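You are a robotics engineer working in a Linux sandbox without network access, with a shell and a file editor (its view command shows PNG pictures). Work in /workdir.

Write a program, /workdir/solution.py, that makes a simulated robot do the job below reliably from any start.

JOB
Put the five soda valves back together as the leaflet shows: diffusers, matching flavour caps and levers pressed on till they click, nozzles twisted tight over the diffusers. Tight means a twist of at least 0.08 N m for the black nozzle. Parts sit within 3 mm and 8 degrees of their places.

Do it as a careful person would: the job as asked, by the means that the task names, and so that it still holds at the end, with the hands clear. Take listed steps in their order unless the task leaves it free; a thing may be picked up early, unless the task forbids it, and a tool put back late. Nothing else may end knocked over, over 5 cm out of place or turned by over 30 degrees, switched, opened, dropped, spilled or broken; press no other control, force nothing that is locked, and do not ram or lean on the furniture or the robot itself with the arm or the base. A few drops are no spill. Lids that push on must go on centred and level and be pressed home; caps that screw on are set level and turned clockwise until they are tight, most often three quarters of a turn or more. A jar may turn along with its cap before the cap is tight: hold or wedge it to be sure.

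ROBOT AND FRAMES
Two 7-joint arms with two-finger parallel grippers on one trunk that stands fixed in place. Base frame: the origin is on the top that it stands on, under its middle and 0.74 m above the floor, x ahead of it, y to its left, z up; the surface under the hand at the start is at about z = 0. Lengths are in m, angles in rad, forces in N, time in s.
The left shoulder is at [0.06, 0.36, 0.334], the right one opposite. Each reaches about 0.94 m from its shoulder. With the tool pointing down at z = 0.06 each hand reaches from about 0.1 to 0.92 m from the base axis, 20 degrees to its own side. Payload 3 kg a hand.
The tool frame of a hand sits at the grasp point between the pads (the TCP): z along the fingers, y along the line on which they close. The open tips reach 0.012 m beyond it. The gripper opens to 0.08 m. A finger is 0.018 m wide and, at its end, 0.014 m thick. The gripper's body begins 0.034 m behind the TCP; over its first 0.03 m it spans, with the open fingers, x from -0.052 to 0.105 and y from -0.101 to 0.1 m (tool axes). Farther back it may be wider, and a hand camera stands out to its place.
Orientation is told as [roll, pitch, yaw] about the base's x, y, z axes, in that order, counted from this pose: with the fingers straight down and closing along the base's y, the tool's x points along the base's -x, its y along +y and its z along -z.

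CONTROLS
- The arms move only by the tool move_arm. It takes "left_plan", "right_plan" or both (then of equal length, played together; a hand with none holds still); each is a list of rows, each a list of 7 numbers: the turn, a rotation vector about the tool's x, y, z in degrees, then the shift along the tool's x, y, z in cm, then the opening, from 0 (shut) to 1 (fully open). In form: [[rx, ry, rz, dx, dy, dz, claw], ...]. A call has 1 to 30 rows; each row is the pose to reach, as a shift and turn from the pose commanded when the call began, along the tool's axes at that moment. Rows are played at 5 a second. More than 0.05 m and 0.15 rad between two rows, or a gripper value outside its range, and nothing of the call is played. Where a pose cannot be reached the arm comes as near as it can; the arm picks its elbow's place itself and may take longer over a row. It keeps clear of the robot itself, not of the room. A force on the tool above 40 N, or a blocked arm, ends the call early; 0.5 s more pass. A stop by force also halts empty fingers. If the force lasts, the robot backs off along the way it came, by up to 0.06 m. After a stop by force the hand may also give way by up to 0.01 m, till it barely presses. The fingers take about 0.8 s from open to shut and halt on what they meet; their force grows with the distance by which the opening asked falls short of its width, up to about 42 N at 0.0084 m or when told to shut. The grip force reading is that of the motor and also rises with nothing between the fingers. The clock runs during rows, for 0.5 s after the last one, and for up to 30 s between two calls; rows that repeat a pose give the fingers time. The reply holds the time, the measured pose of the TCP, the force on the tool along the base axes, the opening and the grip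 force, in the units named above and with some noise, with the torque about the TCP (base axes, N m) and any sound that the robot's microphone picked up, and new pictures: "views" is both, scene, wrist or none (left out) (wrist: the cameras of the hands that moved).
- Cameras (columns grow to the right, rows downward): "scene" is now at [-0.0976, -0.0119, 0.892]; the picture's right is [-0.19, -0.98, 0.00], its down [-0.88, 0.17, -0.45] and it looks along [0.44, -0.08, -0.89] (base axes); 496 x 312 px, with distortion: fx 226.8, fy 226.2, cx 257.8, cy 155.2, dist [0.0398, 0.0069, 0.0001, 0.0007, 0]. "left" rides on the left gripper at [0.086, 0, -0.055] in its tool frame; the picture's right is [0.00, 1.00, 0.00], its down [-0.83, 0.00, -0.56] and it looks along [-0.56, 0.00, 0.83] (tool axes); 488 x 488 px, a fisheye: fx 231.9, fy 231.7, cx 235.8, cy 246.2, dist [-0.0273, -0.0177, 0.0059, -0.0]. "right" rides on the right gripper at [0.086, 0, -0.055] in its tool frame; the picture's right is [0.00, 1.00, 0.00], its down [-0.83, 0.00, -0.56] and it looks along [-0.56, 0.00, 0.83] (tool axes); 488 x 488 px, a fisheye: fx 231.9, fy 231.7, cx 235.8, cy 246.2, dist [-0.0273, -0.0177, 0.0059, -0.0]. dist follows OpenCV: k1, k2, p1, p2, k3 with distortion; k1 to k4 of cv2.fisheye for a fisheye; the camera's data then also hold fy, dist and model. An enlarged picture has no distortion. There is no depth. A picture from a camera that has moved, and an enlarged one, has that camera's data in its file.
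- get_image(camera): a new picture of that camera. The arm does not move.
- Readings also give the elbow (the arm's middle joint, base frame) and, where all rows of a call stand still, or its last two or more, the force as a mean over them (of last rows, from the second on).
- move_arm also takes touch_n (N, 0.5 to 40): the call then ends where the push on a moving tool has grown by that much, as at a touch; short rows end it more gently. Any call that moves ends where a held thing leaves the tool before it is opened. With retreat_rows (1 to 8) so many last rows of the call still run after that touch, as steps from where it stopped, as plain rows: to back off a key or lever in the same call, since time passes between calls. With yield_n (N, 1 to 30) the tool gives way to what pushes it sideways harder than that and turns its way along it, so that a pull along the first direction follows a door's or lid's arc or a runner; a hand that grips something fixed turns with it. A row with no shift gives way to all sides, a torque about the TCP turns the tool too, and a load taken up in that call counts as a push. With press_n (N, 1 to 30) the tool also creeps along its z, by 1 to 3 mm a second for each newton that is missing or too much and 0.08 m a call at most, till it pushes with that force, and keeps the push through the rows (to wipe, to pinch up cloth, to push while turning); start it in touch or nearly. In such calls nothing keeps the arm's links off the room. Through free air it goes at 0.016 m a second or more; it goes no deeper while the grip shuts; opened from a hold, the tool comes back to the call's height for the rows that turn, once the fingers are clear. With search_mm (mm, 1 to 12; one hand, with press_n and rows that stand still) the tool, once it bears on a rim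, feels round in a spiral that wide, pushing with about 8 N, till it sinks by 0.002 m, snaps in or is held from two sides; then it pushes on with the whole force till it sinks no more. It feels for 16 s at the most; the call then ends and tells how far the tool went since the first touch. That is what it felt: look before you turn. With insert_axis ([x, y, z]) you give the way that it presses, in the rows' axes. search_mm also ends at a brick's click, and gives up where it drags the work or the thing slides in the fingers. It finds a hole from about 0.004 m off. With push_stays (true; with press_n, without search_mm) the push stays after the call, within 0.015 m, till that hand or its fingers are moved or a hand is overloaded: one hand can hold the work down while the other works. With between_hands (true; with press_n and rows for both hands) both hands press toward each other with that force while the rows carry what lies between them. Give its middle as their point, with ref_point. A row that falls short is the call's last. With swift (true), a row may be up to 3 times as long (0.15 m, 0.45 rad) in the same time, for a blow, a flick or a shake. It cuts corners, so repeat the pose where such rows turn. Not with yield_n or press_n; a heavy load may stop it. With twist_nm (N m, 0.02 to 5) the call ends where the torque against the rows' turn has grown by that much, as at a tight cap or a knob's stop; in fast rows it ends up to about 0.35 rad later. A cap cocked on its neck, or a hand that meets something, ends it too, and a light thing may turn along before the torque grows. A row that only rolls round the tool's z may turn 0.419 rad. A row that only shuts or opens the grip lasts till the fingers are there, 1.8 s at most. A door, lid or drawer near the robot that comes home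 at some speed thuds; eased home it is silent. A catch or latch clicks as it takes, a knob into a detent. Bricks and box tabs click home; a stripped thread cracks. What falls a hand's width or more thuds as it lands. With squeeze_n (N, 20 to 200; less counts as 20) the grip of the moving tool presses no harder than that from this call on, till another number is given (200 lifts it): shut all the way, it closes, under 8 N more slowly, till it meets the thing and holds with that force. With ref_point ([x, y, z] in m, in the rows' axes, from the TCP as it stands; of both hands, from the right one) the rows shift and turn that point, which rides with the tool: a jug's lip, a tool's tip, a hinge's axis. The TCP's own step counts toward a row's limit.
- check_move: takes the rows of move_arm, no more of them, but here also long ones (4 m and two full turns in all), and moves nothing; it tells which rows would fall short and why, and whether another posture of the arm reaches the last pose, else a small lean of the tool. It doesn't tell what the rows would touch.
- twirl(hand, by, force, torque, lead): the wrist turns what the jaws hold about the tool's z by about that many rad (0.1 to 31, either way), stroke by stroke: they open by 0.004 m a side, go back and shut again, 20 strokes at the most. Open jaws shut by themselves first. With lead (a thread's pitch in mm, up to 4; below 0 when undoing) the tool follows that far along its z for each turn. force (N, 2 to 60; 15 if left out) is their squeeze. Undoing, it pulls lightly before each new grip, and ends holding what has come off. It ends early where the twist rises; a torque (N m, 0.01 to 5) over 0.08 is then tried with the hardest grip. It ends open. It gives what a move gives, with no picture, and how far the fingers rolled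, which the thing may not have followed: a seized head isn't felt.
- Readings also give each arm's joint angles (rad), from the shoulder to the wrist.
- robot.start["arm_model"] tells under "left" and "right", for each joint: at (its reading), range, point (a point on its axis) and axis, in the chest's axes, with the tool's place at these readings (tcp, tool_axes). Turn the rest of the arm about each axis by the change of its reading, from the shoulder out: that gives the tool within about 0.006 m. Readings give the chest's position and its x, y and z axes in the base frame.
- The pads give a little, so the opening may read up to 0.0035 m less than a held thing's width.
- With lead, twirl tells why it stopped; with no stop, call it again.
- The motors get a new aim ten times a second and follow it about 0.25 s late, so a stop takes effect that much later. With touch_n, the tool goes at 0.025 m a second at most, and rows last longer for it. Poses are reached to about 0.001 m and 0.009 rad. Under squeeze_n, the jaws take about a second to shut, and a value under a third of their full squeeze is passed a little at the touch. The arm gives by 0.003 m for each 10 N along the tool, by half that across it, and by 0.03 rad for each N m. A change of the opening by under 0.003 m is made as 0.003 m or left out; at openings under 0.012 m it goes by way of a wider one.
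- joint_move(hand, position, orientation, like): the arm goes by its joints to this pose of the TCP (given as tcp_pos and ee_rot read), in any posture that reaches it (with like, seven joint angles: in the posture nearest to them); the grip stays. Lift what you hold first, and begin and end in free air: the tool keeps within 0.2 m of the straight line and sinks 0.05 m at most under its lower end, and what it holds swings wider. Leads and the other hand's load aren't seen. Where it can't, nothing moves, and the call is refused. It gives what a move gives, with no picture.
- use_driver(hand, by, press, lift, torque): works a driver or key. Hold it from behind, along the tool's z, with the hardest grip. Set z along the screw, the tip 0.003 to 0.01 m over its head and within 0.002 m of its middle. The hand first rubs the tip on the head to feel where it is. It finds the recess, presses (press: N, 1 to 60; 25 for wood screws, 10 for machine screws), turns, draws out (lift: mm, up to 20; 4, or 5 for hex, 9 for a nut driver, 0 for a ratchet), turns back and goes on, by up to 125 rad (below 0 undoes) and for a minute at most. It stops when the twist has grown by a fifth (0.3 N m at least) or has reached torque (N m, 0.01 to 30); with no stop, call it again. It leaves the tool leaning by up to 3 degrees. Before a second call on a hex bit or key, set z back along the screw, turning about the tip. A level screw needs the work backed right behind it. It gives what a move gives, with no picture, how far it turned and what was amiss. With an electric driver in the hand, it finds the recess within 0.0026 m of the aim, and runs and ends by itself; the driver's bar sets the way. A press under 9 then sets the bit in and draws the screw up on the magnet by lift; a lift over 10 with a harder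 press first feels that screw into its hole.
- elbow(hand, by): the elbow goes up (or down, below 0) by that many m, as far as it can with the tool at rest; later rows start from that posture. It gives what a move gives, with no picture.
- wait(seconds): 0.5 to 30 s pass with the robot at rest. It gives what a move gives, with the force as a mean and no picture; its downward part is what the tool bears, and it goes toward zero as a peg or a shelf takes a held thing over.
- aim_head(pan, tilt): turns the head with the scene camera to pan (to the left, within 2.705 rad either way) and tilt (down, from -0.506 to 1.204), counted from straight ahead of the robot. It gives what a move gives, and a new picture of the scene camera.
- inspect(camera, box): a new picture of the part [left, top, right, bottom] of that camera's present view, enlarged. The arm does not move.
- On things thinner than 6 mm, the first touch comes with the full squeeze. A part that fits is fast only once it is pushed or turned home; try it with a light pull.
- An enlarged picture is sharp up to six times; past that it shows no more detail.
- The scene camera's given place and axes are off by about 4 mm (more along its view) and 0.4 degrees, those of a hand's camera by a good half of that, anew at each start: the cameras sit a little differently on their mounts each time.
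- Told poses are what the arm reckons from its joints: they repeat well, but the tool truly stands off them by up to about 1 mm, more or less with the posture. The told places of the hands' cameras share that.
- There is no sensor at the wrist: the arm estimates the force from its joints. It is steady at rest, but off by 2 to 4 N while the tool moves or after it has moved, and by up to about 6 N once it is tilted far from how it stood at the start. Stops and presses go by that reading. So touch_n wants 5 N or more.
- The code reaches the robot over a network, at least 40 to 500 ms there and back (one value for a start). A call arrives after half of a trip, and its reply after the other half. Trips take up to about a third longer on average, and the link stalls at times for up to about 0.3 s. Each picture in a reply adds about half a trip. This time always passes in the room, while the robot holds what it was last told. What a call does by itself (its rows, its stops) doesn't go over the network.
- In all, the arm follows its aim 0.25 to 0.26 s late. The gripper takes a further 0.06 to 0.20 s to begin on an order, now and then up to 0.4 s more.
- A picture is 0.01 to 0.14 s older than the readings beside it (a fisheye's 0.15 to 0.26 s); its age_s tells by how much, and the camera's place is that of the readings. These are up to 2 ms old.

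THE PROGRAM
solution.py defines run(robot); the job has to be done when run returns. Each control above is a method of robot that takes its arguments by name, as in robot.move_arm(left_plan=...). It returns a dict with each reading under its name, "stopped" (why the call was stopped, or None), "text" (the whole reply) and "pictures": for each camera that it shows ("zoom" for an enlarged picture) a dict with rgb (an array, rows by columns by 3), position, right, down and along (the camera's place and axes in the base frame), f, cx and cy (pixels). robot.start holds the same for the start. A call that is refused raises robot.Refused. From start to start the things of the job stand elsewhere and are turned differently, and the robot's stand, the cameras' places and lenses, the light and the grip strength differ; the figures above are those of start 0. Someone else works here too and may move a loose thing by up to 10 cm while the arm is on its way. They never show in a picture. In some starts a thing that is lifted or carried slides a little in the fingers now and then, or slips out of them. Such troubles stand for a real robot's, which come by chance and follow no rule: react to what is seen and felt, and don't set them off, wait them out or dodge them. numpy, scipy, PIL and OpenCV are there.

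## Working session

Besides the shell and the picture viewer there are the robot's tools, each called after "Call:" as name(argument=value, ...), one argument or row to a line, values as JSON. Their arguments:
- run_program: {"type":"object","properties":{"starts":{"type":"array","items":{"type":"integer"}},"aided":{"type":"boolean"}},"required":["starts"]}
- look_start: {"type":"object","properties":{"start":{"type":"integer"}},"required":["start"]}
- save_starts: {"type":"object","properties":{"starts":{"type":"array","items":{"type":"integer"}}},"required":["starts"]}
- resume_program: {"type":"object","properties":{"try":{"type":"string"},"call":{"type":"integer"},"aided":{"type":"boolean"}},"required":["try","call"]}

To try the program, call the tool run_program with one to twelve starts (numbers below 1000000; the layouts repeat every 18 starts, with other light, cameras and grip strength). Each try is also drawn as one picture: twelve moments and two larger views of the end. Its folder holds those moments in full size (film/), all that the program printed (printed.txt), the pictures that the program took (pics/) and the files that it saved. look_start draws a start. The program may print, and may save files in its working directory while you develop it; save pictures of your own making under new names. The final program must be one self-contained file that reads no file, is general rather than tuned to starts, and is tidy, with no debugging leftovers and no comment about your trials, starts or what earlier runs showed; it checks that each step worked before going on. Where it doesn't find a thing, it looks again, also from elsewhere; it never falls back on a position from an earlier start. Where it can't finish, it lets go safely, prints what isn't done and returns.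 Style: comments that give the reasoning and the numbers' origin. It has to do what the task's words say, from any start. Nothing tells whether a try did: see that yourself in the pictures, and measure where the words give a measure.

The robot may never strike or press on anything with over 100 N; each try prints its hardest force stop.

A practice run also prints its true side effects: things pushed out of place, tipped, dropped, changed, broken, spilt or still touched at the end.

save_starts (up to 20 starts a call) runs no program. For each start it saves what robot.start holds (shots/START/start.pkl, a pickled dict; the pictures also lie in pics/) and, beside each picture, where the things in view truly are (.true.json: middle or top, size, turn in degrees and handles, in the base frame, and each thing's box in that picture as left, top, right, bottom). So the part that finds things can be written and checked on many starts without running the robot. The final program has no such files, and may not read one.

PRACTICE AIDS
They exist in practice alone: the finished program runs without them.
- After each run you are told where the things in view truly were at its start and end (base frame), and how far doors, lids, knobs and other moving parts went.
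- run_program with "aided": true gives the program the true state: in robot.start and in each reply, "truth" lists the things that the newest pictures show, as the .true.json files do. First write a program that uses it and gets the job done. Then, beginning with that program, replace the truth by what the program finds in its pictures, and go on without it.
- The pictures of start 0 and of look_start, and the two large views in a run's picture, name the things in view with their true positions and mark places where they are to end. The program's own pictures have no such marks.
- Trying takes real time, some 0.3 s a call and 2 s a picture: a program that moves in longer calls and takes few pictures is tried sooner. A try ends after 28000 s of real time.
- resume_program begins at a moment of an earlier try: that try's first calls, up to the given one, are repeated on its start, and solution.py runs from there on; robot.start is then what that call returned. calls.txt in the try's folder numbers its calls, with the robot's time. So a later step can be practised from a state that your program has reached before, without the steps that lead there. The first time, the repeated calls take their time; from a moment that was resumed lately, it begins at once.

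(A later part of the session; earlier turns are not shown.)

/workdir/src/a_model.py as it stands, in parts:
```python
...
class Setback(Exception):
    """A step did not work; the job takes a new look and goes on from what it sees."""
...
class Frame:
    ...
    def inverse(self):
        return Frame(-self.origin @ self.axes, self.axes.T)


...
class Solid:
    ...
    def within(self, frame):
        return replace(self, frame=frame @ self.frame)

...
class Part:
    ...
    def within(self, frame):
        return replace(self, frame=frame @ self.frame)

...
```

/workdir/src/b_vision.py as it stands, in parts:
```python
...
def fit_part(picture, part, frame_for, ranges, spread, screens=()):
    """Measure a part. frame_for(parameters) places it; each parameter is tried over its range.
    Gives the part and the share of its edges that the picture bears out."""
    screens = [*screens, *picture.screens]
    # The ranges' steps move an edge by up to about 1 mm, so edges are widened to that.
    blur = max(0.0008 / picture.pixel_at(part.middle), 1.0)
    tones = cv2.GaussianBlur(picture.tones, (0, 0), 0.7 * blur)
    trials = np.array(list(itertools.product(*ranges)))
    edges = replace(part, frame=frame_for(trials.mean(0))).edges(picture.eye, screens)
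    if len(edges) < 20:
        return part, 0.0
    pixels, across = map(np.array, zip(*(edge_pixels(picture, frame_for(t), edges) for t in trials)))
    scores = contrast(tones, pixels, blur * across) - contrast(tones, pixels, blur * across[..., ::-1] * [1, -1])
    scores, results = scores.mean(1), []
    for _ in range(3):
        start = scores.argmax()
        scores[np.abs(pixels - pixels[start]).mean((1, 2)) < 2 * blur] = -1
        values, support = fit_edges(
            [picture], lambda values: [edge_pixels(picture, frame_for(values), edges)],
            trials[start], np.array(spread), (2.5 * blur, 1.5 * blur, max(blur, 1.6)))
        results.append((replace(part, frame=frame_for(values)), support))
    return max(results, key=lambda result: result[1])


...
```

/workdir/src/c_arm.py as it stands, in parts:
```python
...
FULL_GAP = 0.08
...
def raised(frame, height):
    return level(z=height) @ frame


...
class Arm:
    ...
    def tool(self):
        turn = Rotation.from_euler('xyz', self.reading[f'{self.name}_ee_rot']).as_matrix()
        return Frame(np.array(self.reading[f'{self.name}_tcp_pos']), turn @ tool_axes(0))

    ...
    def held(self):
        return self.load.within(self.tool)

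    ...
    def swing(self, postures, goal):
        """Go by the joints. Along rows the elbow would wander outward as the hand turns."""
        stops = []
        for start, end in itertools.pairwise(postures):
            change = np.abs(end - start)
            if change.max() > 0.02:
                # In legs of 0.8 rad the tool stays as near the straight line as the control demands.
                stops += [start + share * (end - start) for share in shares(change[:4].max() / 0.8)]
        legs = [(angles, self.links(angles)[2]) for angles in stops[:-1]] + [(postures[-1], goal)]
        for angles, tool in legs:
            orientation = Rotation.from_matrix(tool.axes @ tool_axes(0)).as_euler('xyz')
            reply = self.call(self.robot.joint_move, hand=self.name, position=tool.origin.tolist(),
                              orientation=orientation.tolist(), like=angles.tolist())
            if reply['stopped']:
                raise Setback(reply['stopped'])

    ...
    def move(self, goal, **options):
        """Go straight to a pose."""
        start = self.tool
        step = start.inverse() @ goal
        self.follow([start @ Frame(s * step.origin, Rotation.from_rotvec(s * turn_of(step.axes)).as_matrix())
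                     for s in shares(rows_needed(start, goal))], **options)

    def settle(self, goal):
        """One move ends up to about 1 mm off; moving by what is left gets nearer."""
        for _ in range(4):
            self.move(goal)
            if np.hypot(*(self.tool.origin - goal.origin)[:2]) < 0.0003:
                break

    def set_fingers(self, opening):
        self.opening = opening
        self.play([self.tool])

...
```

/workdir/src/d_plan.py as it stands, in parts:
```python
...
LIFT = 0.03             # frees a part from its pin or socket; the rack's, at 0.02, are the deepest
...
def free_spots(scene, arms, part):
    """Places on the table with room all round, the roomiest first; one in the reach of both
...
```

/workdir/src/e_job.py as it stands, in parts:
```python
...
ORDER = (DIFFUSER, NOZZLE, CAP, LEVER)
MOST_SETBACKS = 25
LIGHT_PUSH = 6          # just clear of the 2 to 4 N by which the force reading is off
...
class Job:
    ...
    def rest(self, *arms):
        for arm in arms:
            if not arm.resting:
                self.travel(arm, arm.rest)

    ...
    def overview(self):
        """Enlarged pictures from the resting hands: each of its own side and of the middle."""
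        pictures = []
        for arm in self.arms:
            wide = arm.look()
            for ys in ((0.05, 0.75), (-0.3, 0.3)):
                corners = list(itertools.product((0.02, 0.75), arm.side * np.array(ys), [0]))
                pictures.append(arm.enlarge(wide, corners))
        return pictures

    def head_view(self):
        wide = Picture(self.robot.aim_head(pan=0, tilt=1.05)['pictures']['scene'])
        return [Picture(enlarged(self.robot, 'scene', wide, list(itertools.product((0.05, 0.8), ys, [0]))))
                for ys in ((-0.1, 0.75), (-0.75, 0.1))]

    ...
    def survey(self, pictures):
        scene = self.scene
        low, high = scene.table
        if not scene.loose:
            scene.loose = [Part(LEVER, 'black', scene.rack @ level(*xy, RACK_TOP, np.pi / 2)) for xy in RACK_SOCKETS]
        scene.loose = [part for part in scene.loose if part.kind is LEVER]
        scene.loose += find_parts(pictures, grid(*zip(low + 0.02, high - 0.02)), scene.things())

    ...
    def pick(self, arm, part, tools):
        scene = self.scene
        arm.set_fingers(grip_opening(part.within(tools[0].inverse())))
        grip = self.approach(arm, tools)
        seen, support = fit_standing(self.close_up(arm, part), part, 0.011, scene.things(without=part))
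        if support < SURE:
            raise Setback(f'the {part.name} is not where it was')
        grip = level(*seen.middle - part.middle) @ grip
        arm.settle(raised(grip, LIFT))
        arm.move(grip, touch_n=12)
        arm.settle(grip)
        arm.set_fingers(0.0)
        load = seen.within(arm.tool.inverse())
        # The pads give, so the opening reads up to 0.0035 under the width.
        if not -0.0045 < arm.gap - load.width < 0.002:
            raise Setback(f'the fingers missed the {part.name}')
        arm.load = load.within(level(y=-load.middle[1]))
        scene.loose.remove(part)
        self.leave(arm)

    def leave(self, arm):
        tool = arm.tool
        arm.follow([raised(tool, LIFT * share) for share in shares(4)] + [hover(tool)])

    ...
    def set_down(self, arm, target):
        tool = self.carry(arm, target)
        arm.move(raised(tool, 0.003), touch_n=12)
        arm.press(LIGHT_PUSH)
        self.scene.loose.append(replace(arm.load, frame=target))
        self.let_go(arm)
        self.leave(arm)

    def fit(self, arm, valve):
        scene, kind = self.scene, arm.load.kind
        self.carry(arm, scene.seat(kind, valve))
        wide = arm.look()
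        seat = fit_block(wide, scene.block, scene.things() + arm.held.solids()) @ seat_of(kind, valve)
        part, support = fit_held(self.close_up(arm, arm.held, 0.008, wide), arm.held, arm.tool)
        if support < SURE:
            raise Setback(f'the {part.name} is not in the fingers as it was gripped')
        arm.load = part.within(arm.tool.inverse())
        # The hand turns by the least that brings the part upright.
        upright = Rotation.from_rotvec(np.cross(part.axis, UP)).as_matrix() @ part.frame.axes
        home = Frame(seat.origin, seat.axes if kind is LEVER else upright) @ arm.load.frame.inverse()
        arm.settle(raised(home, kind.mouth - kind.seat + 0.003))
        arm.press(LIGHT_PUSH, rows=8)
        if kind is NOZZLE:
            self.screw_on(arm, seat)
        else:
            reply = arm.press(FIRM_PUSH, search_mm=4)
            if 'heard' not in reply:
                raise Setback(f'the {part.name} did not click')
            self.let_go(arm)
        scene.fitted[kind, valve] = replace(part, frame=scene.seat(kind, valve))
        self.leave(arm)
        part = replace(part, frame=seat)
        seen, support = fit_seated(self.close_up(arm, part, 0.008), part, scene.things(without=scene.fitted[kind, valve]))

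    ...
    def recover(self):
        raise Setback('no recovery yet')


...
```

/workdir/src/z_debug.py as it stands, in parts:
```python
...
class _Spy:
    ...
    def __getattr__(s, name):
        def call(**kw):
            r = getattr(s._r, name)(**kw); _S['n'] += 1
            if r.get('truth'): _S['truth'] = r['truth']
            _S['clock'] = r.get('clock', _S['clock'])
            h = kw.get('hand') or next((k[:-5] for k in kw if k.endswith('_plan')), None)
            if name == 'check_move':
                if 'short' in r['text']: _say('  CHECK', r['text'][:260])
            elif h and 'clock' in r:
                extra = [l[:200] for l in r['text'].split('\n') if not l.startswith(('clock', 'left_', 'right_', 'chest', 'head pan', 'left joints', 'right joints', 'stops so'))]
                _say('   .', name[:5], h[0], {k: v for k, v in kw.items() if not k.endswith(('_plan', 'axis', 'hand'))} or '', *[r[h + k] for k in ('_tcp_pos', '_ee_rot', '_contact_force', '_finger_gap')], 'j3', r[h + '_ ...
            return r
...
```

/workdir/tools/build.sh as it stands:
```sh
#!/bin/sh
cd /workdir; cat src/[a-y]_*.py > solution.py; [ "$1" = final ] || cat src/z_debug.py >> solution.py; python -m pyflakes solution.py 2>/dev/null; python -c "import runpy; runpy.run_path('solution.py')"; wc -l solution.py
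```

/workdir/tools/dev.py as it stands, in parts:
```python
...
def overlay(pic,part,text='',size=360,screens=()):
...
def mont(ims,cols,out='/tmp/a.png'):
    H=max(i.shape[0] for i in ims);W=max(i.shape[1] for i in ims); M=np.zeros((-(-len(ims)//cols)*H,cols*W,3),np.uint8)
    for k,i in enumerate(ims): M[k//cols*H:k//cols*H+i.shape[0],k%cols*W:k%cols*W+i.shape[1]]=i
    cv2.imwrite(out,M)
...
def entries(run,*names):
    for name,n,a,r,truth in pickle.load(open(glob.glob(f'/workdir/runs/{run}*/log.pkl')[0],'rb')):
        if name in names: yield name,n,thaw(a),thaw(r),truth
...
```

```bash
cd /workdir && sed -i "s/not k.endswith(('_plan', 'axis', 'hand'))/not k.endswith(('_plan', 'axis', 'hand', 'position', 'orientation', 'like'))/" src/z_debug.py; sed -E "s/\{'position.*'like': \[[^]]*\]\}//" runs/013_start2/trace.txt | sed -n '/plan/,$p' | awk 'NR<32 || !/   \. / || /press_n/' | cut -c1-290
cat > tools/fits.py <<'E'
exec(open('/workdir/tools/dev.py').read())
# usage: fits.py run [filter expr]
ims=[]
for name,n,a,r,T in entries(sys.argv[1],'fit_standing','fit_held','fit_seated','fit_loose'):
    if len(sys.argv)>2 and not eval(sys.argv[2]): continue
    ims.append(overlay(a[0],r[0],f'{n} {name[4:]} {r[1]:.2f}',size=int(os.environ.get('S',300))))
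mont(ims[:30],int(os.environ.get('C',5)))
E
python tools/fits.py 013
```

```text
[60 54s] plan white diffuser [0.186 0.122] right valve 4 to [0.3134 0.2561 0.056 ] grips 6 pitch 0 cost 2.09 0.7s
[61 57s]    . move_ r  [0.3104, -0.3598, 0.6196] [-0.003, 0.384, -0.004] [0.5, -1.0, -2.6] 0.0322 j3 -0.002 el 0.6471  
[62 60s]    . joint r  [0.4389, -0.0673, 0.3555] [-0.14, 0.135, -0.138] [1.4, -1.1, -0.5] 0.0322 j3 0.002 el 0.657  
[63 62s]    . joint r  [0.1863, 0.1214, 0.08] [0.002, -0.003, -0.262] [1.9, -0.4, 0.4] 0.0322 j3 0.01 el 0.606  
[66 62s] fit_standing white diffuser [0.1858 0.1226 0.011 ] sup 0.85 moved [-0.2  0.6  0. ] axis [0. 0. 1.] vs truth [-0.2  0.6  0. ] tilt 0 white diffuser 0.1s
[67 63s]    . move_ r  [0.185, 0.1224, 0.0451] [0.002, -0.002, -0.26] [1.1, -1.3, 0.3] 0.0322 j3 0.012 el 0.588  
[68 65s]    . move_ r  [0.186, 0.1225, 0.0451] [0.0, 0.007, -0.26] [1.4, 0.2, -1.3] 0.0322 j3 0.023 el 0.587  
[69 67s]    . move_ r {'touch_n': 12} [0.1864, 0.1228, 0.0148] [-0.007, -0.003, -0.26] [-0.7, -0.7, -0.4] 0.0322 j3 0.005 el 0.5689  
[70 68s]    . move_ r  [0.1853, 0.1226, 0.0153] [0.002, -0.001, -0.27] [-0.6, -0.6, -1.0] 0.0322 j3 0.007 el 0.569  
[71 69s]    . move_ r  [0.1853, 0.1226, 0.0152] [0.002, -0.002, -0.261] [-0.5, -0.3, -0.2] 0.0322 j3 0.009 el 0.5692  
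[72 70s]    . move_ r  [0.1865, 0.1227, 0.0151] [0.0, 0.007, -0.26] [0.3, -1.0, 1.3] 0.0322 j3 0.021 el 0.5689  
[73 71s]    . move_ r  [0.1858, 0.1228, 0.0149] [0.002, -0.002, -0.26] [0.3, 0.2, -0.5] 0.0322 j3 0.007 el 0.569  
[74 72s]    . move_ r  [0.1858, 0.1228, 0.0149] [0.002, -0.002, -0.26] [0.3, 0.3, -0.2] 0.017 j3 0.009 el 0.569  
[75 75s]    . move_ r  [0.1858, 0.1227, 0.0798] [0.002, -0.002, -0.26] [-0.3, 0.4, -2.2] 0.017 j3 0.014 el 0.606  
[76 76s]    . joint r  [0.3132, 0.2555, 0.1358] [0.002, -0.003, -0.002] [0.7, -0.6, 0.2] 0.017 j3 0.014 el 0.5511  
[78 78s]    . move_ r  [0.3135, 0.2566, 0.1011] [0.0, -0.004, 0.007] [0.9, -1.0, 0.1] 0.017 j3 0.016 el 0.5351  
[79 78s] fit_block [0.2  0.54 0.21] 0.1s
[80 78s] fit_held white diffuser [0.3137 0.2571 0.097 ] sup 0.82 moved [ 0.2  0.5 -0.2] axis [0.06 0.   1.  ] vs truth [ 0.7  1.1 -0. ] tilt 0 white diffuser 0.1s
[81 79s]    . move_ r  [0.3131, 0.2558, 0.0856] [0.005, -0.061, 0.005] [-0.2, -1.2, -0.4] 0.017 j3 -0.019 el 0.53  
[82 80s]    . move_ r  [0.313, 0.2558, 0.0855] [0.005, -0.061, 0.005] [-0.2, -1.0, -0.4] 0.017 j3 -0.019 el 0.53  
[83 82s]    . move_ r  [0.313, 0.2568, 0.0845] [-0.004, -0.061, 0.005] [-0.5, -0.5, 0.6] 0.017 j3 -0.021 el 0.5278  
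[84 83s]    . move_ r  [0.313, 0.256, 0.0862] [0.004, -0.063, 0.012] [2.2, -0.3, -1.2] 0.017 j3 -0.019 el 0.53  
[85 85s]    . move_ r {'press_n': 6} [0.314, 0.2562, 0.0744] [0.005, -0.065, 0.01] [4.1, -1.4, 1.0] 0.017 j3 -0.021 el 0.524  
[86 92s]    . move_ r {'press_n': 28, 'search_mm': 4} [0.3151, 0.256, 0.0708] [0.011, -0.049, 0.016] [1.0, -0.1, 0.4] 0.0168 j3 -0.005 el 0.5219 ['the right tool went since the first touch: [0.0009, -0.0002, -0.0015]', 'heard: snap', 'stopped in row 4 (right hand): it sank and bears again,
[87 93s]    . move_ r  [0.315, 0.2561, 0.0708] [0.011, -0.049, 0.016] [0.0, 0.4, -0.1] 0.0259 j3 -0.005 el 0.5219  
[88 96s]    . move_ r  [0.3129, 0.2554, 0.1358] [0.011, -0.049, 0.016] [0.6, -0.4, -1.1] 0.0259 j3 0.0 el 0.5538  
[90 96s] fit_seated white diffuser [0.3136 0.2568 0.0693] sup 0.88 moved [-0.   0.2  2. ] axis [0. 0. 1.] vs truth [-1.4  0.8  2.3] tilt 0 white diffuser 0.1s
[90 96s] plan white diffuser [0.564 0.48 ] left valve 0 to [ 0.3132 -0.0159  0.056 ] grips 11 pitch 0 cost 1.51 0.3s
[91 98s]    . joint r  [0.5029, -0.0676, 0.4203] [-0.126, 0.131, -0.019] [-0.6, -0.6, -2.0] 0.0259 j3 -0.028 el 0.6479  
[92 101s]    . joint r  [0.311, -0.3591, 0.6201] [0.0, 0.384, 0.003] [0.7, 0.4, -1.4] 0.0259 j3 -0.002 el 0.647  
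[93 102s]    . move_ l  [0.31, 0.3601, 0.6205] [0.0, 0.38, 0.0] [-0.2, -0.3, 1.9] 0.0324 j3 -0.002 el 0.6471  
[98 106s] fit_standing white diffuser [0.5631 0.4789 0.011 ] sup 0.83 moved [-0.9 -1.1  0. ] axis [0. 0. 1.] vs truth [ 1.1 -0.1  0. ] tilt 0 white diffuser 0.1s
[113 126s] fit_block [ 1.89 -0.05  0.31] 0.1s
[114 126s] fit_held white diffuser [ 0.3149 -0.0155  0.0959] sup 0.80 moved [ 1.2  0.3 -0.9] axis [0.12 0.   0.99] vs truth [ 1.9  0.5 -1.1] tilt 0 white diffuser 0.1s
[119 134s]    . move_ l {'press_n': 6} [0.3132, -0.0167, 0.08] [0.002, -0.122, 0.001] [-0.5, 3.8, 7.3] 0.0173 j3 -0.152 el 0.6211  
[120 137s]    . move_ l {'press_n': 28, 'search_mm': 4} [0.315, -0.0159, 0.0705] [-0.009, -0.117, 0.003] [0.8, 1.0, -2.4] 0.0173 j3 -0.141 el 0.6161 ['the left tool went since the first touch: [0.0017, 0.001, -0.0097]', 'heard: snap', 'stopped in row 4 (left hand): it sank and bears again,
[124 140s] fit_seated white diffuser [ 0.3151 -0.015   0.0684] sup 0.88 moved [0.  0.9 1.1] axis [0. 0. 1.] vs truth [0.1 1.  1.4] tilt 0 white diffuser 0.1s
[124 140s] plan white diffuser [0.21  0.558] left valve 2 to [0.3133 0.1201 0.056 ] grips 6 pitch 15 cost 1.53 0.6s
[132 149s] fit_standing white diffuser [0.2101 0.5555 0.011 ] sup 0.93 moved [ 0.1 -2.5  0. ] axis [0. 0. 1.] vs truth [0.1 0.5 0. ] tilt 0 white diffuser 0.1s
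[144 164s] fit_block [0.92 0.65 0.16] 0.1s
[145 164s] fit_held white diffuser [0.3145 0.1202 0.0968] sup 0.81 moved [ 0.8  0.3 -0.7] axis [0.02 0.   1.  ] vs truth [ 1.5  0.2 -0.2] tilt 0 white diffuser 0.1s
[149 170s]    . move_ l {'press_n': 6} [0.3147, 0.1203, 0.0767] [0.0, 0.232, -0.002] [3.6, 0.3, 1.7] 0.017 j3 0.073 el 0.6413  
[150 177s]    . move_ l {'press_n': 28, 'search_mm': 4} [0.3156, 0.12, 0.0727] [-0.004, 0.246, -0.002] [-0.8, 0.5, -0.4] 0.017 j3 0.079 el 0.6379 ['the left tool went since the first touch: [0.0007, -0.0001, -0.0011]', 'heard: snap', 'stopped in row 4 (left hand): it sank and bears again, 
[154 180s] fit_seated white diffuser [0.3142 0.1209 0.0699] sup 0.83 moved [0.  0.1 2.7] axis [0. 0. 1.] vs truth [-0.8  0.9  2.9] tilt 0 white diffuser 0.1s
[154 180s] plan white diffuser [0.508 0.414] left valve 3 to [0.3133 0.1881 0.056 ] grips 3 pitch 15 cost 1.83 0.3s
[162 188s] fit_standing white diffuser [0.5039 0.4202 0.011 ] sup 0.04 moved [-4.1  6.2  0. ] axis [0. 0. 1.] vs truth [-33.1 -41.8   0. ] tilt 0 white diffuser 0.1s
[162 188s] PRINT Looking again: the white diffuser is not where it was
[162 188s] PRINT Not finished: no recovery yet
[162 188s] PRINT calls 162 clock 187.5 real 133
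```

View /tmp/a.png

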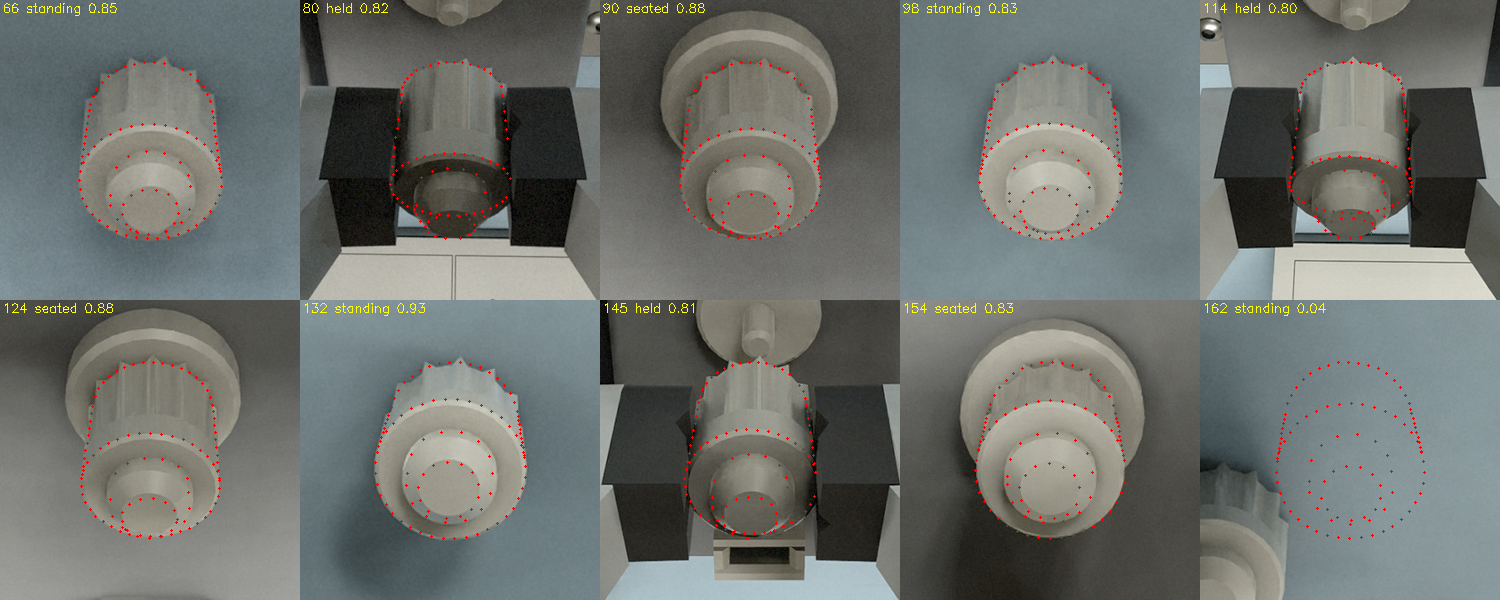

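```bash
cd /workdir && python - <<'E'
p='/workdir/src/e_job.py'; s=open(p).read()
s=s.replace('''        arm.settle(raised(grip, LIFT))
        arm.move(grip, touch_n=12)
        arm.settle(grip)
''','''        arm.move(raised(grip, LIFT))
        arm.move(grip, touch_n=12)
''')
s=s.replace('''        arm.load = part.within(arm.tool.inverse())
''','''        if np.linalg.norm(part.frame.origin - arm.held.frame.origin) > 0.003:
            arm.load = part.within(arm.tool.inverse())
        part = arm.held
''')
s=s.replace('''        raise Setback('no recovery yet')
''','''        for arm in self.arms:
            if not arm.resting:
                if arm.load:
                    self.leave(arm)
                    self.set_down(arm, free_spots(self.scene, [arm], arm.load)[0])
                else:
                    arm.set_fingers(min(arm.gap + 0.008, FULL_GAP))
                    self.leave(arm)
                self.rest(arm)
        self.survey(self.overview())
''').replace("MOST_SETBACKS = 25","MOST_SETBACKS = 3")
open(p,'w').write(s)
p='/workdir/src/c_arm.py'; s=open(p).read()
s=s.replace("for _ in range(4):\n            self.move(goal)","for _ in range(3):\n            self.move(goal)").replace("[:2]) < 0.0003","[:2]) < 0.0005")
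s=s.replace('''            if change.max() > 0.02:
''','''            if change.max() > 0.04:
''')
open(p,'w').write(s)
p='/workdir/src/a_model.py'; s=open(p).read()
s=s.replace("-0.0515","-0.0525")
open(p,'w').write(s)
E
tools/build.sh
```

```text
1375 solution.py
```

Call:
run_program(
  starts=[2,8],
  aided=true,
)

```text
start 2: the program ran to its end; ended at 441 s after 316 calls; force stops 1, the hardest at 40 N; side effects: valve nozzle4 is still touched; picture: runs/014_start2/film.png
truly, at the start (base frame, m): white diffuser middle [0.506, 0.412, 0.011], turned 57.0 degrees; white diffuser middle [0.21, 0.555, 0.011], turned -111.0 degrees; white diffuser middle [0.186, 0.122, 0.011], turned 153.0 degrees; white diffuser middle [0.221, 0.484, 0.011], turned -46.0 degrees; white diffuser middle [0.562, 0.479, 0.011], turned -135.0 degrees; black nozzle middle [0.525, 0.563, 0.022], turned 44.0 degrees; black nozzle middle [0.445, 0.321, 0.022], turned 105.0 degrees; black nozzle middle [0.166, 0.217, 0.022], turned -142.0 degrees; black nozzle middle [0.382, 0.402, 0.022], turned -19.0 degrees; black nozzle middle [0.416, 0.254, 0.022], turned 29.0 degrees; brown flavour cap middle [0.435, -0.044, 0.009], turned 72.0 degrees; orange flavour cap middle [0.413, -0.349, 0.009], turned -40.0 degrees; blue flavour cap middle [0.125, -0.219, 0.009], turned -131.0 degrees; green flavour cap middle [0.287, -0.234, 0.009], turned -19.0 degrees; red flavour cap middle [0.444, 0.056, 0.009], turned 17.0 degrees; cup lever middle [0.375, -0.155, 0.05], turned -90.0 degrees
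truly, at the end (base frame, m): white diffuser middle [0.315, 0.256, 0.067], turned 167.0 degrees; black nozzle middle [0.315, -0.016, 0.072], turned -106.0 degrees; black nozzle middle [0.315, 0.188, 0.072], turned -30.0 degrees; black nozzle middle [0.315, 0.256, 0.072], turned 85.0 degrees; black nozzle middle [0.315, 0.12, 0.072], turned 132.0 degrees; black nozzle middle [0.319, 0.197, 0.168], turned 88.0 degrees; brown flavour cap middle [0.435, -0.044, 0.009], turned 72.0 degrees; orange flavour cap middle [0.413, -0.349, 0.009], turned -40.0 degrees; blue flavour cap middle [0.125, -0.219, 0.009], turned -131.0 degrees; green flavour cap middle [0.287, -0.234, 0.009], turned -19.0 degrees; red flavour cap middle [0.444, 0.056, 0.009], turned 17.0 degrees; cup lever middle [0.375, -0.155, 0.05], turned -90.0 degrees; cup lever middle [0.375, -0.215, 0.05], turned -90.0 degrees; cup lever middle [0.375, -0.275, 0.05], turned -90.0 degrees; cup lever middle [0.435, -0.185, 0.05], turned -90.0 degrees; cup lever middle [0.435, -0.245, 0.05], turned -90.0 degrees
Looking again: the nozzle did not come tight
Looking again: the left arm fell short
Not finished: the left arm fell short
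calls 316 clock 440.6 real 347

start 8: the program ran to its end; ended at 958 s after 608 calls; force stops 0; side effects: valve lever1 is still touched; picture: runs/014_start8/film.png
truly, at the start (base frame, m): white diffuser middle [0.345, 0.349, 0.011], turned -127.0 degrees; white diffuser middle [0.467, 0.115, 0.011], turned 19.0 degrees; white diffuser middle [0.434, 0.249, 0.011], turned -22.0 degrees; white diffuser middle [0.451, 0.348, 0.011], turned 166.0 degrees; white diffuser middle [0.314, 0.39, 0.011], turned -128.0 degrees; black nozzle middle [0.31, 0.222, 0.022], turned -71.0 degrees; black nozzle middle [0.266, 0.153, 0.022], turned -77.0 degrees; black nozzle middle [0.49, -0.15, 0.022], turned -136.0 degrees; black nozzle middle [0.168, 0.168, 0.022], turned 29.0 degrees; black nozzle middle [0.442, 0.194, 0.022], turned 119.0 degrees; brown flavour cap middle [0.188, -0.055, 0.009], turned 39.0 degrees; orange flavour cap middle [0.259, -0.194, 0.009], turned 93.0 degrees; blue flavour cap middle [0.098, -0.231, 0.009], turned 24.0 degrees; green flavour cap middle [0.372, -0.485, 0.009], turned 97.0 degrees; red flavour cap middle [0.252, -0.072, 0.009], turned 140.0 degrees; cup lever middle [0.425, -0.305, 0.05], turned -90.0 degrees
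truly, at the end (base frame, m): white diffuser middle [0.365, -0.03, 0.067], turned 20.0 degrees; white diffuser middle [0.365, -0.098, 0.067], turned -100.0 degrees; white diffuser middle [0.365, -0.166, 0.067], turned 151.0 degrees; black nozzle middle [0.365, -0.03, 0.072], turned 87.0 degrees; black nozzle middle [0.365, 0.038, 0.072], turned 178.0 degrees; black nozzle middle [0.365, -0.166, 0.072], turned 68.0 degrees; black nozzle middle [0.365, 0.106, 0.072], turned -167.0 degrees; black nozzle middle [0.365, -0.098, 0.072], turned -66.0 degrees; brown flavour cap middle [0.313, 0.106, 0.059], turned -143.0 degrees; orange flavour cap middle [0.313, 0.038, 0.059], turned 108.0 degrees; blue flavour cap middle [0.313, -0.03, 0.059], turned 174.0 degrees; green flavour cap middle [0.313, -0.098, 0.059], turned -35.0 degrees; red flavour cap middle [0.313, -0.166, 0.059], turned 156.0 degrees; cup lever middle [0.417, 0.106, 0.094], turned -90.0 degrees; cup lever middle [0.417, -0.037, 0.11], turned -89.0 degrees; cup lever middle [0.425, -0.425, 0.05], turned -90.0 degrees
Looking again: the black nozzle is not where it was
Looking again: the green cap did not click
Looking again: the black lever did not click
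Not finished: the black lever did not click
calls 608 clock 957.6 real 912
```

```bash
cd /workdir && cat > tools/tr.sh <<'E'
#!/bin/sh
# tr.sh run from to
awk -v a=$2 -v b=$3 '{n=substr($1,2)+0} n>=a && n<=b' /workdir/runs/$1*/trace.txt | sed -E "s/; the commanded pose is now the measured one//; s/stopped in row [0-9]+ \((left|right) hand\): //; s/the (left|right) tool went since the first touch/went/; s/, or is held from two sides//; s/ el [0-9.]+//; s/   +/ /g; s/, / /g" | cut -c1-${W:-260}
E
chmod +x tools/tr.sh; tools/tr.sh 014_start2 296 316; echo; tools/tr.sh 014_start8 0 999 | grep -E "twirl|PRINT|search|CHECK" | cut -c1-220
```

```text
[296 422s] . joint l  [0.3095 0.3601 0.6205] [-0.005 0.381 -0.002] [1.3 0.1 -1.2] 0.0406 j3 -0.01  
[302 422s] find_parts ['blue cap [ 0.126 -0.222]' 'black nozzle [0.414 0.256]' 'red cap [0.444 0.056]' 'orange cap [ 0.414 -0.35 ]' 'brown cap [ 0.436 -0.046]' 'green cap [ 0.288 -0.238]' 'black nozzle [ 0.06  -0.462]'] 0.6s
[302 422s] plan black nozzle [0.414 0.256] left valve 3 to [0.3144 0.1884 0.05  ] grips 3 pitch 15 cost 3.14 0.6s
[303 424s] . move_ l  [0.3097 0.3599 0.6203] [0.002 0.384 -0.002] [1.2 0.0 -0.9] 0.0475 j3 -0.009  
[304 426s] . joint l  [0.4759 0.2928 0.3458] [-0.024 0.327 -0.042] [-0.9 -0.4 1.6] 0.0475 j3 0.01  
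[305 428s] . joint l  [0.4232 0.2555 0.0816] [-0.003 0.262 0.0] [-0.6 1.7 0.5] 0.0475 j3 0.079  
[308 428s] fit_standing black nozzle [0.4167 0.2549 0.0215] sup 0.69 moved [ 2.7 -1.1  0. ] axis [0. 0. 1.] vs truth [ 0.7  0.9 -0.5] tilt 0 black nozzle 0.1s
[309 429s] . move_ l  [0.4163 0.2556 0.048] [0.003 0.262 0.002] [0.0 -0.4 -0.6] 0.0475 j3 0.014  
[310 432s] . move_ l {'touch_n': 12} [0.4168 0.2545 0.0183] [0.003 0.262 0.002] [0.4 -0.1 0.8] 0.0475 j3 0.024  
[311 433s] . move_ l  [0.4168 0.2545 0.0183] [0.003 0.262 0.002] [0.4 -0.1 0.9] 0.0331 j3 0.024  
[312 435s] . move_ l  [0.4256 0.2547 0.0821] [0.003 0.262 0.002] [-0.9 1.0 -2.8] 0.0331 j3 0.009  
[313 437s] . joint l  [0.3192 0.1959 0.1323] [0.002 0.261 1.045] [1.0 -1.5 -1.2] 0.0331 j3 0.051  
[315 438s] . move_ l  [0.3161 0.1899 0.106] [0.0 0.262 1.054] [-2.5 5.0 28.3] 0.0331 j3 0.04  
[315 438s] PRINT Looking again: the left arm fell short
[316 441s] . move_ l  [0.3189 0.1965 0.1622] [0.005 0.263 1.058] [1.9 -0.6 -2.3] 0.0331 j3 0.026  
[316 441s] PRINT Not finished: the left arm fell short
[316 441s] PRINT calls 316 clock 440.6 real 347

[82 94s] . move_ r {'press_n': 28 'search_mm': 4} [0.3677 0.1056 0.0706] [0.009 0.004 -0.016] [0.7 2.2 0.3] 0.0174 j3 -0.003 ['went: [-0.0001 -0.0003 -0.0017]' 'heard: snap' 'it sank and bears again'] 
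[104 121s] . move_ r {'press_n': 28 'search_mm': 4} [0.3668 -0.0984 0.0698] [-0.002 0.007 -0.001] [2.0 2.5 -1.6] 0.0172 j3 0.002 ['went: [0.0002 -0.0004 -0.0024]' 'heard: snap' 'it sank and bears again'] 
[130 156s] . move_ l {'press_n': 28 'search_mm': 4} [0.3651 -0.1659 0.0723] [0.0 0.249 -0.267] [-0.3 0.2 2.5] 0.0172 j3 0.033 ['went: [0.0006 0.0017 -0.0104]' 'heard: snap' 'it sank and bears again'] 
[153 187s] . move_ l {'press_n': 28 'search_mm': 4} [0.3649 0.0381 0.0722] [-0.002 0.258 -0.005] [-1.3 0.5 1.1] 0.0172 j3 0.056 ['went: [-0.0001 0.0013 -0.0096]' 'heard: snap' 'it sank and bears again'] 
[177 214s] . move_ l {'press_n': 28 'search_mm': 4} [0.3648 -0.03 0.0704] [-0.003 0.255 -0.009] [-1.0 0.9 2.2] 0.0169 j3 0.021 ['went: [0.0002 0.0014 -0.0115]' 'heard: snap' 'it sank and bears again'] 
[198 245s] . move_ l {'press_n': 10 'search_mm': 4} [0.3643 -0.1664 0.0702] [-0.004 -0.004 0.515] [-1.9 -0.4 1.5] 0.0325 j3 -0.007 ['went: [-0.0006 0.001 -0.0029]' 'it sank and bears again'] 
[201 265s] . twirl l {'by': 9 'force': 30 'torque': 0.22 'lead': 4} [0.365 -0.1659 0.0704] [-0.002 0.003 -2.316] [-1.0 -0.4 0.8] 0.0502 j3 0.52 ['fingers rolled: 3.491' 'strokes: 3' 'stopped: the twist at the wrist rose 
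[226 303s] . move_ r {'press_n': 10 'search_mm': 4} [0.3618 0.1061 0.0728] [0.024 -0.236 -0.548] [-1.7 3.4 2.0] 0.0333 j3 -0.201 ['went: [-0.0014 -0.0016 0.0001]' 'it sank and bears again'] 
[230 333s] . twirl r {'by': 9 'force': 30 'torque': 0.22 'lead': 4} [0.3666 0.106 0.0711] [-0.005 0.005 0.239] [-1.3 2.3 0.2] 0.0502 j3 -0.065 ['fingers rolled: 3.281' 'strokes: 3' 'stopped: the twist at the wrist rose t
[253 364s] . move_ r {'press_n': 10 'search_mm': 4} [0.362 -0.0333 0.0725] [0.014 -0.253 0.761] [0.6 0.6 1.7] 0.0333 j3 -0.012 ['went: [-0.0008 0.0009 0.0]' 'it sank and bears again'] 
[258 396s] . twirl r {'by': 9 'force': 30 'torque': 0.22 'lead': 4} [0.3658 -0.0307 0.0688] [-0.002 -0.005 1.609] [0.2 0.8 0.9] 0.0502 j3 0.072 ['fingers rolled: 2.95' 'strokes: 4' 'stopped: the twist at the wrist rose t
[268 407s] PRINT Looking again: the black nozzle is not where it was
[300 451s] . move_ r {'press_n': 10 'search_mm': 4} [0.3618 -0.0996 0.0728] [-0.014 -0.244 0.768] [1.3 0.9 1.6] 0.0325 j3 0.103 ['went: [-0.0016 0.0016 -0.0002]' 'it sank and bears again'] 
[303 480s] . twirl r {'by': 9 'force': 30 'torque': 0.22 'lead': 4} [0.3659 -0.0983 0.0694] [-0.002 -0.007 1.468] [-0.8 1.7 0.9] 0.0502 j3 -0.045 ['fingers rolled: 3.246' 'strokes: 4' 'stopped: the twist at the wrist ros
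[325 512s] . move_ r {'press_n': 10 'search_mm': 4} [0.3632 0.0341 0.0727] [0.0 -0.248 0.785] [-0.8 3.7 3.4] 0.0325 j3 -0.086 ['went: [-0.0001 -0.0002 -0.0002]' 'it sank and bears again'] 
[328 542s] . twirl r {'by': 9 'force': 30 'torque': 0.22 'lead': 4} [0.366 0.0377 0.0699] [0.002 0.002 1.515] [-0.6 2.8 2.0] 0.0507 j3 0.176 ['fingers rolled: 3.334' 'strokes: 4' 'stopped: the twist at the wrist rose to 
[352 576s] . move_ l {'press_n': 28 'search_mm': 4} [0.3124 -0.1662 0.0625] [-0.003 -0.021 0.246] [-1.4 -0.5 1.8] 0.0234 j3 -0.003 ['went: [0.0038 0.0029 -0.0106]' 'heard: snap' 'it sank and bears again'] 
[379 614s] . move_ r {'press_n': 28 'search_mm': 4} [0.3147 0.106 0.0646] [0.0 0.26 3.136] [0.3 4.0 -0.7] 0.0231 j3 -0.023 ['went: [-0.0005 -0.0004 -0.0032]' 'heard: snap' 'it sank and bears again'] 
[405 650s] . move_ r {'press_n': 28 'search_mm': 4} [0.3139 -0.0983 0.0661] [-0.003 0.263 2.611] [1.0 4.5 1.2] 0.0231 j3 0.005 ['went: [-0.0001 0.0001 -0.0003]' 'it sank and bears again'] 
[405 650s] PRINT Looking again: the green cap did not click
[445 707s] . move_ l {'press_n': 28 'search_mm': 4} [0.3137 -0.0983 0.0667] [0.004 0.27 3.131] [-0.8 1.4 0.3] 0.0229 j3 -0.028 ['went: [-0.0001 0.0007 -0.001]' 'heard: snap' 'it sank and bears again'] 
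[467 731s] . move_ l {'press_n': 28 'search_mm': 4} [0.3135 0.0382 0.0663] [0.016 0.26 -2.878] [-1.1 -0.1 2.1] 0.0234 j3 -0.176 ['went: [-0.0007 0.0012 -0.0072]' 'heard: snap' 'it sank and bears again'] 
[478 744s] CHECK right hand would fall short: row 1 2 (row 1: the arm would meet the robot's body; short by 0.004 m and 0.0 rad; another posture of the arm reaches the last pose)
[496 767s] . move_ r {'press_n': 28 'search_mm': 4} [0.3127 -0.0304 0.0681] [0.002 0.895 -2.887] [0.0 3.5 1.9] 0.0226 j3 0.063 ['went: [-0.0008 -0.0007 -0.0075]' 'heard: snap' 'it sank and bears again'] 
[522 809s] . move_ l {'press_n': 28 'search_mm': 4} [0.4164 0.1037 0.1207] [0.028 -0.017 -1.572] [-0.6 -1.9 0.6] 0.0078 j3 -0.024 ['went: [-0.0014 -0.0038 -0.0018]' 'heard: snap' 'it sank and bears again'] 
[549 856s] . move_ r {'press_n': 28 'search_mm': 4} [0.4191 -0.1637 0.122] [-0.01 0.017 1.567] [-4.1 4.8 9.0] 0.0078 j3 0.037 ['went: [0.0011 0.0023 -0.0016]'] 
[549 856s] PRINT Looking again: the black lever did not click
[586 918s] . move_ r {'press_n': 28 'search_mm': 4} [0.4174 -0.1653 0.121] [-0.005 0.043 1.574] [-2.0 3.9 2.6] 0.0075 j3 -0.031 ['went: [-0.0005 0.0014 -0.0023]' 'heard: snap' 'it sank and bears again'] 
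[608 958s] . move_ r {'press_n': 28 'search_mm': 4} [0.4173 -0.0333 0.137] [-0.002 0.011 1.592] [1.0 3.7 6.3] 0.0075 j3 0.03 ['went: [0.0001 0.0 -0.0014]'] 
[608 958s] PRINT Not finished: the black lever did not click
[608 958s] PRINT calls 608 clock 957.6 real 912
```

```bash
cd /workdir && tools/tr.sh 014_start2 280 294; echo; tools/tr.sh 014_start8 398 405;  tools/tr.sh 014_start8 533 549; tools/tr.sh 014_start8 594 608; S=260 C=7 python tools/fits.py 014_start8 "n>180 and not 235<n<330 and not 410<n<475 and not 560<n<590"
```

```text
[280 396s] . joint l  [0.3194 0.196 0.1321] [0.008 0.26 1.047] [2.2 0.4 -2.0] 0.0324 j3 0.026  
[282 397s] . move_ l  [0.3148 0.1884 0.0981] [0.007 0.26 1.056] [-1.5 0.3 -1.3] 0.0324 j3 0.019  
[283 397s] fit_block [ 0.78 -0.19  0.12] 0.1s
[284 397s] fit_held black nozzle [0.3139 0.1877 0.1028] sup 0.91 moved [-0.9 -0.6  1.3] axis [-0.01 -0.02  1.  ] vs truth [-1.1 -0.3  0.8] tilt 0 black nozzle 0.1s
[285 399s] . move_ l  [0.3143 0.1881 0.077] [0.009 0.26 1.058] [0.2 -1.3 -1.1] 0.0324 j3 0.023  
[286 400s] . move_ l  [0.3155 0.1884 0.0768] [0.009 0.26 1.056] [0.2 -0.9 -0.9] 0.0324 j3 0.021  
[287 402s] . move_ l {'press_n': 6} [0.3151 0.1883 0.0708] [0.005 0.26 1.054] [-4.4 0.8 5.9] 0.0324 j3 0.028  
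[288 404s] . move_ l  [0.3151 0.1883 0.0707] [0.005 0.26 1.056] [0.6 0.0 -0.2] 0.0425 j3 0.028  
[289 405s] . move_ l  [0.3164 0.1885 0.0712] [-0.002 0.002 1.053] [0.8 0.2 -1.1] 0.0425 j3 -0.089  
[290 406s] . move_ l  [0.3149 0.1885 0.072] [0.0 0.002 1.054] [0.9 0.4 -0.8] 0.0425 j3 -0.089  
[291 414s] . twirl l {'by': 9 'force': 30 'torque': 0.22 'lead': 4} [0.315 0.1885 0.0696] [-0.006 0.0 -2.115] [-0.9 -0.3 -1.1] 0.0326 j3 0.103 ['stopped: the force on the tool passed its limit at 40 N (the readings are from after the stop)' 'fingers rolled: 2.
[291 414s] PRINT Looking again: the nozzle did not come tight
[292 414s] . move_ l  [0.315 0.1885 0.0696] [-0.005 0.0 -2.124] [-0.1 0.9 -1.7] 0.0406 j3 0.105  
[293 417s] . move_ l  [0.3147 0.1882 0.1341] [-0.005 0.0 -2.124] [-0.2 -1.1 -1.1] 0.0406 j3 0.103  
[294 418s] . joint l  [0.3147 0.1883 0.1341] [-0.004 0.0 -2.124] [0.0 -1.0 -1.8] 0.0406 j3 0.038  

[398 639s] . joint r  [0.3056 -0.0932 0.1304] [0.0 0.264 2.614] [1.3 1.2 0.6] 0.0231 j3 0.051  
[400 640s] . move_ r  [0.3146 -0.0997 0.0958] [0.002 0.258 2.614] [-2.0 2.6 2.3] 0.0231 j3 0.035  
[401 640s] fit_block [0.36 0.34 0.57] 0.1s
[402 640s] fit_held green cap [ 0.3141 -0.099 0.0879] sup 0.95 moved [-0.2  0.5 -0.2] axis [ 0.01 -0.01  1.  ] vs truth [ 1.1 -0.  -0.1] tilt 0 green flavour cap 0.2s
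[403 642s] . move_ r  [0.3141 -0.0982 0.0782] [0.002 0.258 2.614] [-0.7 3.7 0.1] 0.0231 j3 0.021  
[404 644s] . move_ r {'press_n': 6} [0.314 -0.0983 0.0664] [0.005 0.258 2.614] [1.7 1.0 5.5] 0.0231 j3 0.007 ['heard: snap'] 
[405 650s] . move_ r {'press_n': 28 'search_mm': 4} [0.3139 -0.0983 0.0661] [-0.003 0.263 2.611] [1.0 4.5 1.2] 0.0231 j3 0.005 ['went: [-0.0001 0.0001 -0.0003]' 'it sank and bears again'] 
[405 650s] PRINT Looking again: the green cap did not click
[534 821s] fit_standing black lever [ 0.4851 -0.3349  0.05  ] sup 0.74 moved [1.9 2.3 0. ] axis [0. 0. 1.] vs truth [ 0.1  0.1 -0. ] tilt 0 cup lever 0.1s
[535 823s] . move_ r  [0.4847 -0.3354 0.1074] [0.002 0.002 1.597] [-0.7 2.8 1.5] 0.0216 j3 -0.059  
[536 825s] . move_ r {'touch_n': 12} [0.4857 -0.3348 0.0787] [-0.004 -0.003 1.597] [-1.4 2.6 -1.3] 0.0216 j3 -0.042  
[537 826s] . move_ r  [0.4856 -0.3349 0.0786] [-0.004 -0.003 1.597] [-1.7 3.1 -0.8] 0.0075 j3 -0.042  
[538 828s] . move_ r  [0.4854 -0.3349 0.1441] [-0.004 -0.005 1.597] [0.2 0.9 -0.2] 0.0075 j3 -0.051  
[539 829s] . joint r  [0.4854 -0.3349 0.144] [-0.004 -0.005 1.597] [0.2 0.9 -0.1] 0.0075 j3 -0.051  
[540 831s] . joint r  [0.4163 -0.1668 0.1877] [-0.004 -0.005 1.567] [-0.4 0.9 1.4] 0.0075 j3 0.023  
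[542 832s] . move_ r  [0.4169 -0.1675 0.1518] [-0.005 -0.003 1.567] [0.4 1.4 -0.5] 0.0075 j3 0.023  
[543 832s] fit_block [0.35 0.4  0.17] 0.1s
[544 832s] fit_held black lever [ 0.4173 -0.1654  0.1218] sup 0.97 moved [ 0.3  2.1 -1.4] axis [-0. 0.03  1.  ] vs truth [ 0.3  2.6 -2.2] tilt 0 cup lever 0.3s
[545 834s] . move_ r  [0.4177 -0.1662 0.1428] [-0.003 -0.003 1.559] [1.6 0.9 0.8] 0.0075 j3 0.024  
[546 835s] . move_ r  [0.4178 -0.1671 0.1416] [-0.003 -0.003 1.567] [0.1 3.0 -0.1] 0.0075 j3 0.024  
[547 837s] . move_ r  [0.4173 -0.1666 0.1415] [-0.003 -0.003 1.567] [0.3 3.0 -0.8] 0.0075 j3 0.024  
[548 839s] . move_ r {'press_n': 6} [0.4171 -0.1668 0.1303] [-0.004 -0.01 1.565] [-2.2 5.4 1.4] 0.0075 j3 0.026  
[549 856s] . move_ r {'press_n': 28 'search_mm': 4} [0.4191 -0.1637 0.122] [-0.01 0.017 1.567] [-4.1 4.8 9.0] 0.0078 j3 0.037 ['went: [0.0011 0.0023 -0.0016]'] 
[549 856s] PRINT Looking again: the black lever did not click
[595 925s] fit_standing black lever [ 0.4248 -0.3646  0.05  ] sup 0.71 moved [0.8 4.2 0. ] axis [0. 0. 1.] vs truth [-0.2  0.4 -0. ] tilt 0 cup lever 0.1s
[596 927s] . move_ r  [0.4244 -0.365 0.1073] [-0.003 0.007 1.596] [0.8 1.6 2.4] 0.0216 j3 -0.007  
[597 929s] . move_ r {'touch_n': 12} [0.4247 -0.3644 0.0782] [-0.003 0.0 1.597] [1.1 1.6 1.0] 0.0216 j3 -0.003  
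[598 930s] . move_ r  [0.4247 -0.3644 0.0783] [-0.003 0.0 1.597] [1.2 1.5 1.1] 0.0078 j3 -0.003  
[599 932s] . move_ r  [0.425 -0.3642 0.1437] [-0.003 -0.002 1.597] [-0.4 2.3 -0.4] 0.0075 j3 -0.003  
[600 934s] . joint r  [0.4177 -0.0307 0.1875] [-0.003 -0.002 1.569] [-1.9 1.9 1.2] 0.0075 j3 0.003  
[602 936s] . move_ r  [0.4176 -0.0309 0.1522] [-0.004 -0.002 1.561] [-0.1 2.7 3.0] 0.0075 j3 0.009  
[603 936s] fit_block [-0.11  0.05  0.33] 0.1s
[604 936s] fit_held black lever [ 0.4181 -0.0281  0.1211] sup 0.96 moved [ 0.4  2.9 -2.8] axis [-0. -0.01  1.  ] vs truth [ 1.1  3.9 -2.9] tilt 0 cup lever 0.3s
[605 937s] . move_ r  [0.4179 -0.0334 0.1444] [-0.003 0.016 1.56] [0.6 1.5 1.6] 0.0075 j3 0.005  
[606 939s] . move_ r  [0.4169 -0.0335 0.1443] [-0.004 0.016 1.569] [-0.9 4.1 0.0] 0.0075 j3 0.005  
[607 941s] . move_ r {'press_n': 6} [0.417 -0.0332 0.1382] [-0.002 0.017 1.569] [-1.7 2.0 4.9] 0.0075 j3 0.007  
[608 958s] . move_ r {'press_n': 28 'search_mm': 4} [0.4173 -0.0333 0.137] [-0.002 0.011 1.592] [1.0 3.7 6.3] 0.0075 j3 0.03 ['went: [0.0001 0.0 -0.0014]'] 
[608 958s] PRINT Not finished: the black lever did not click
[608 958s] PRINT calls 608 clock 957.6 real 912
```

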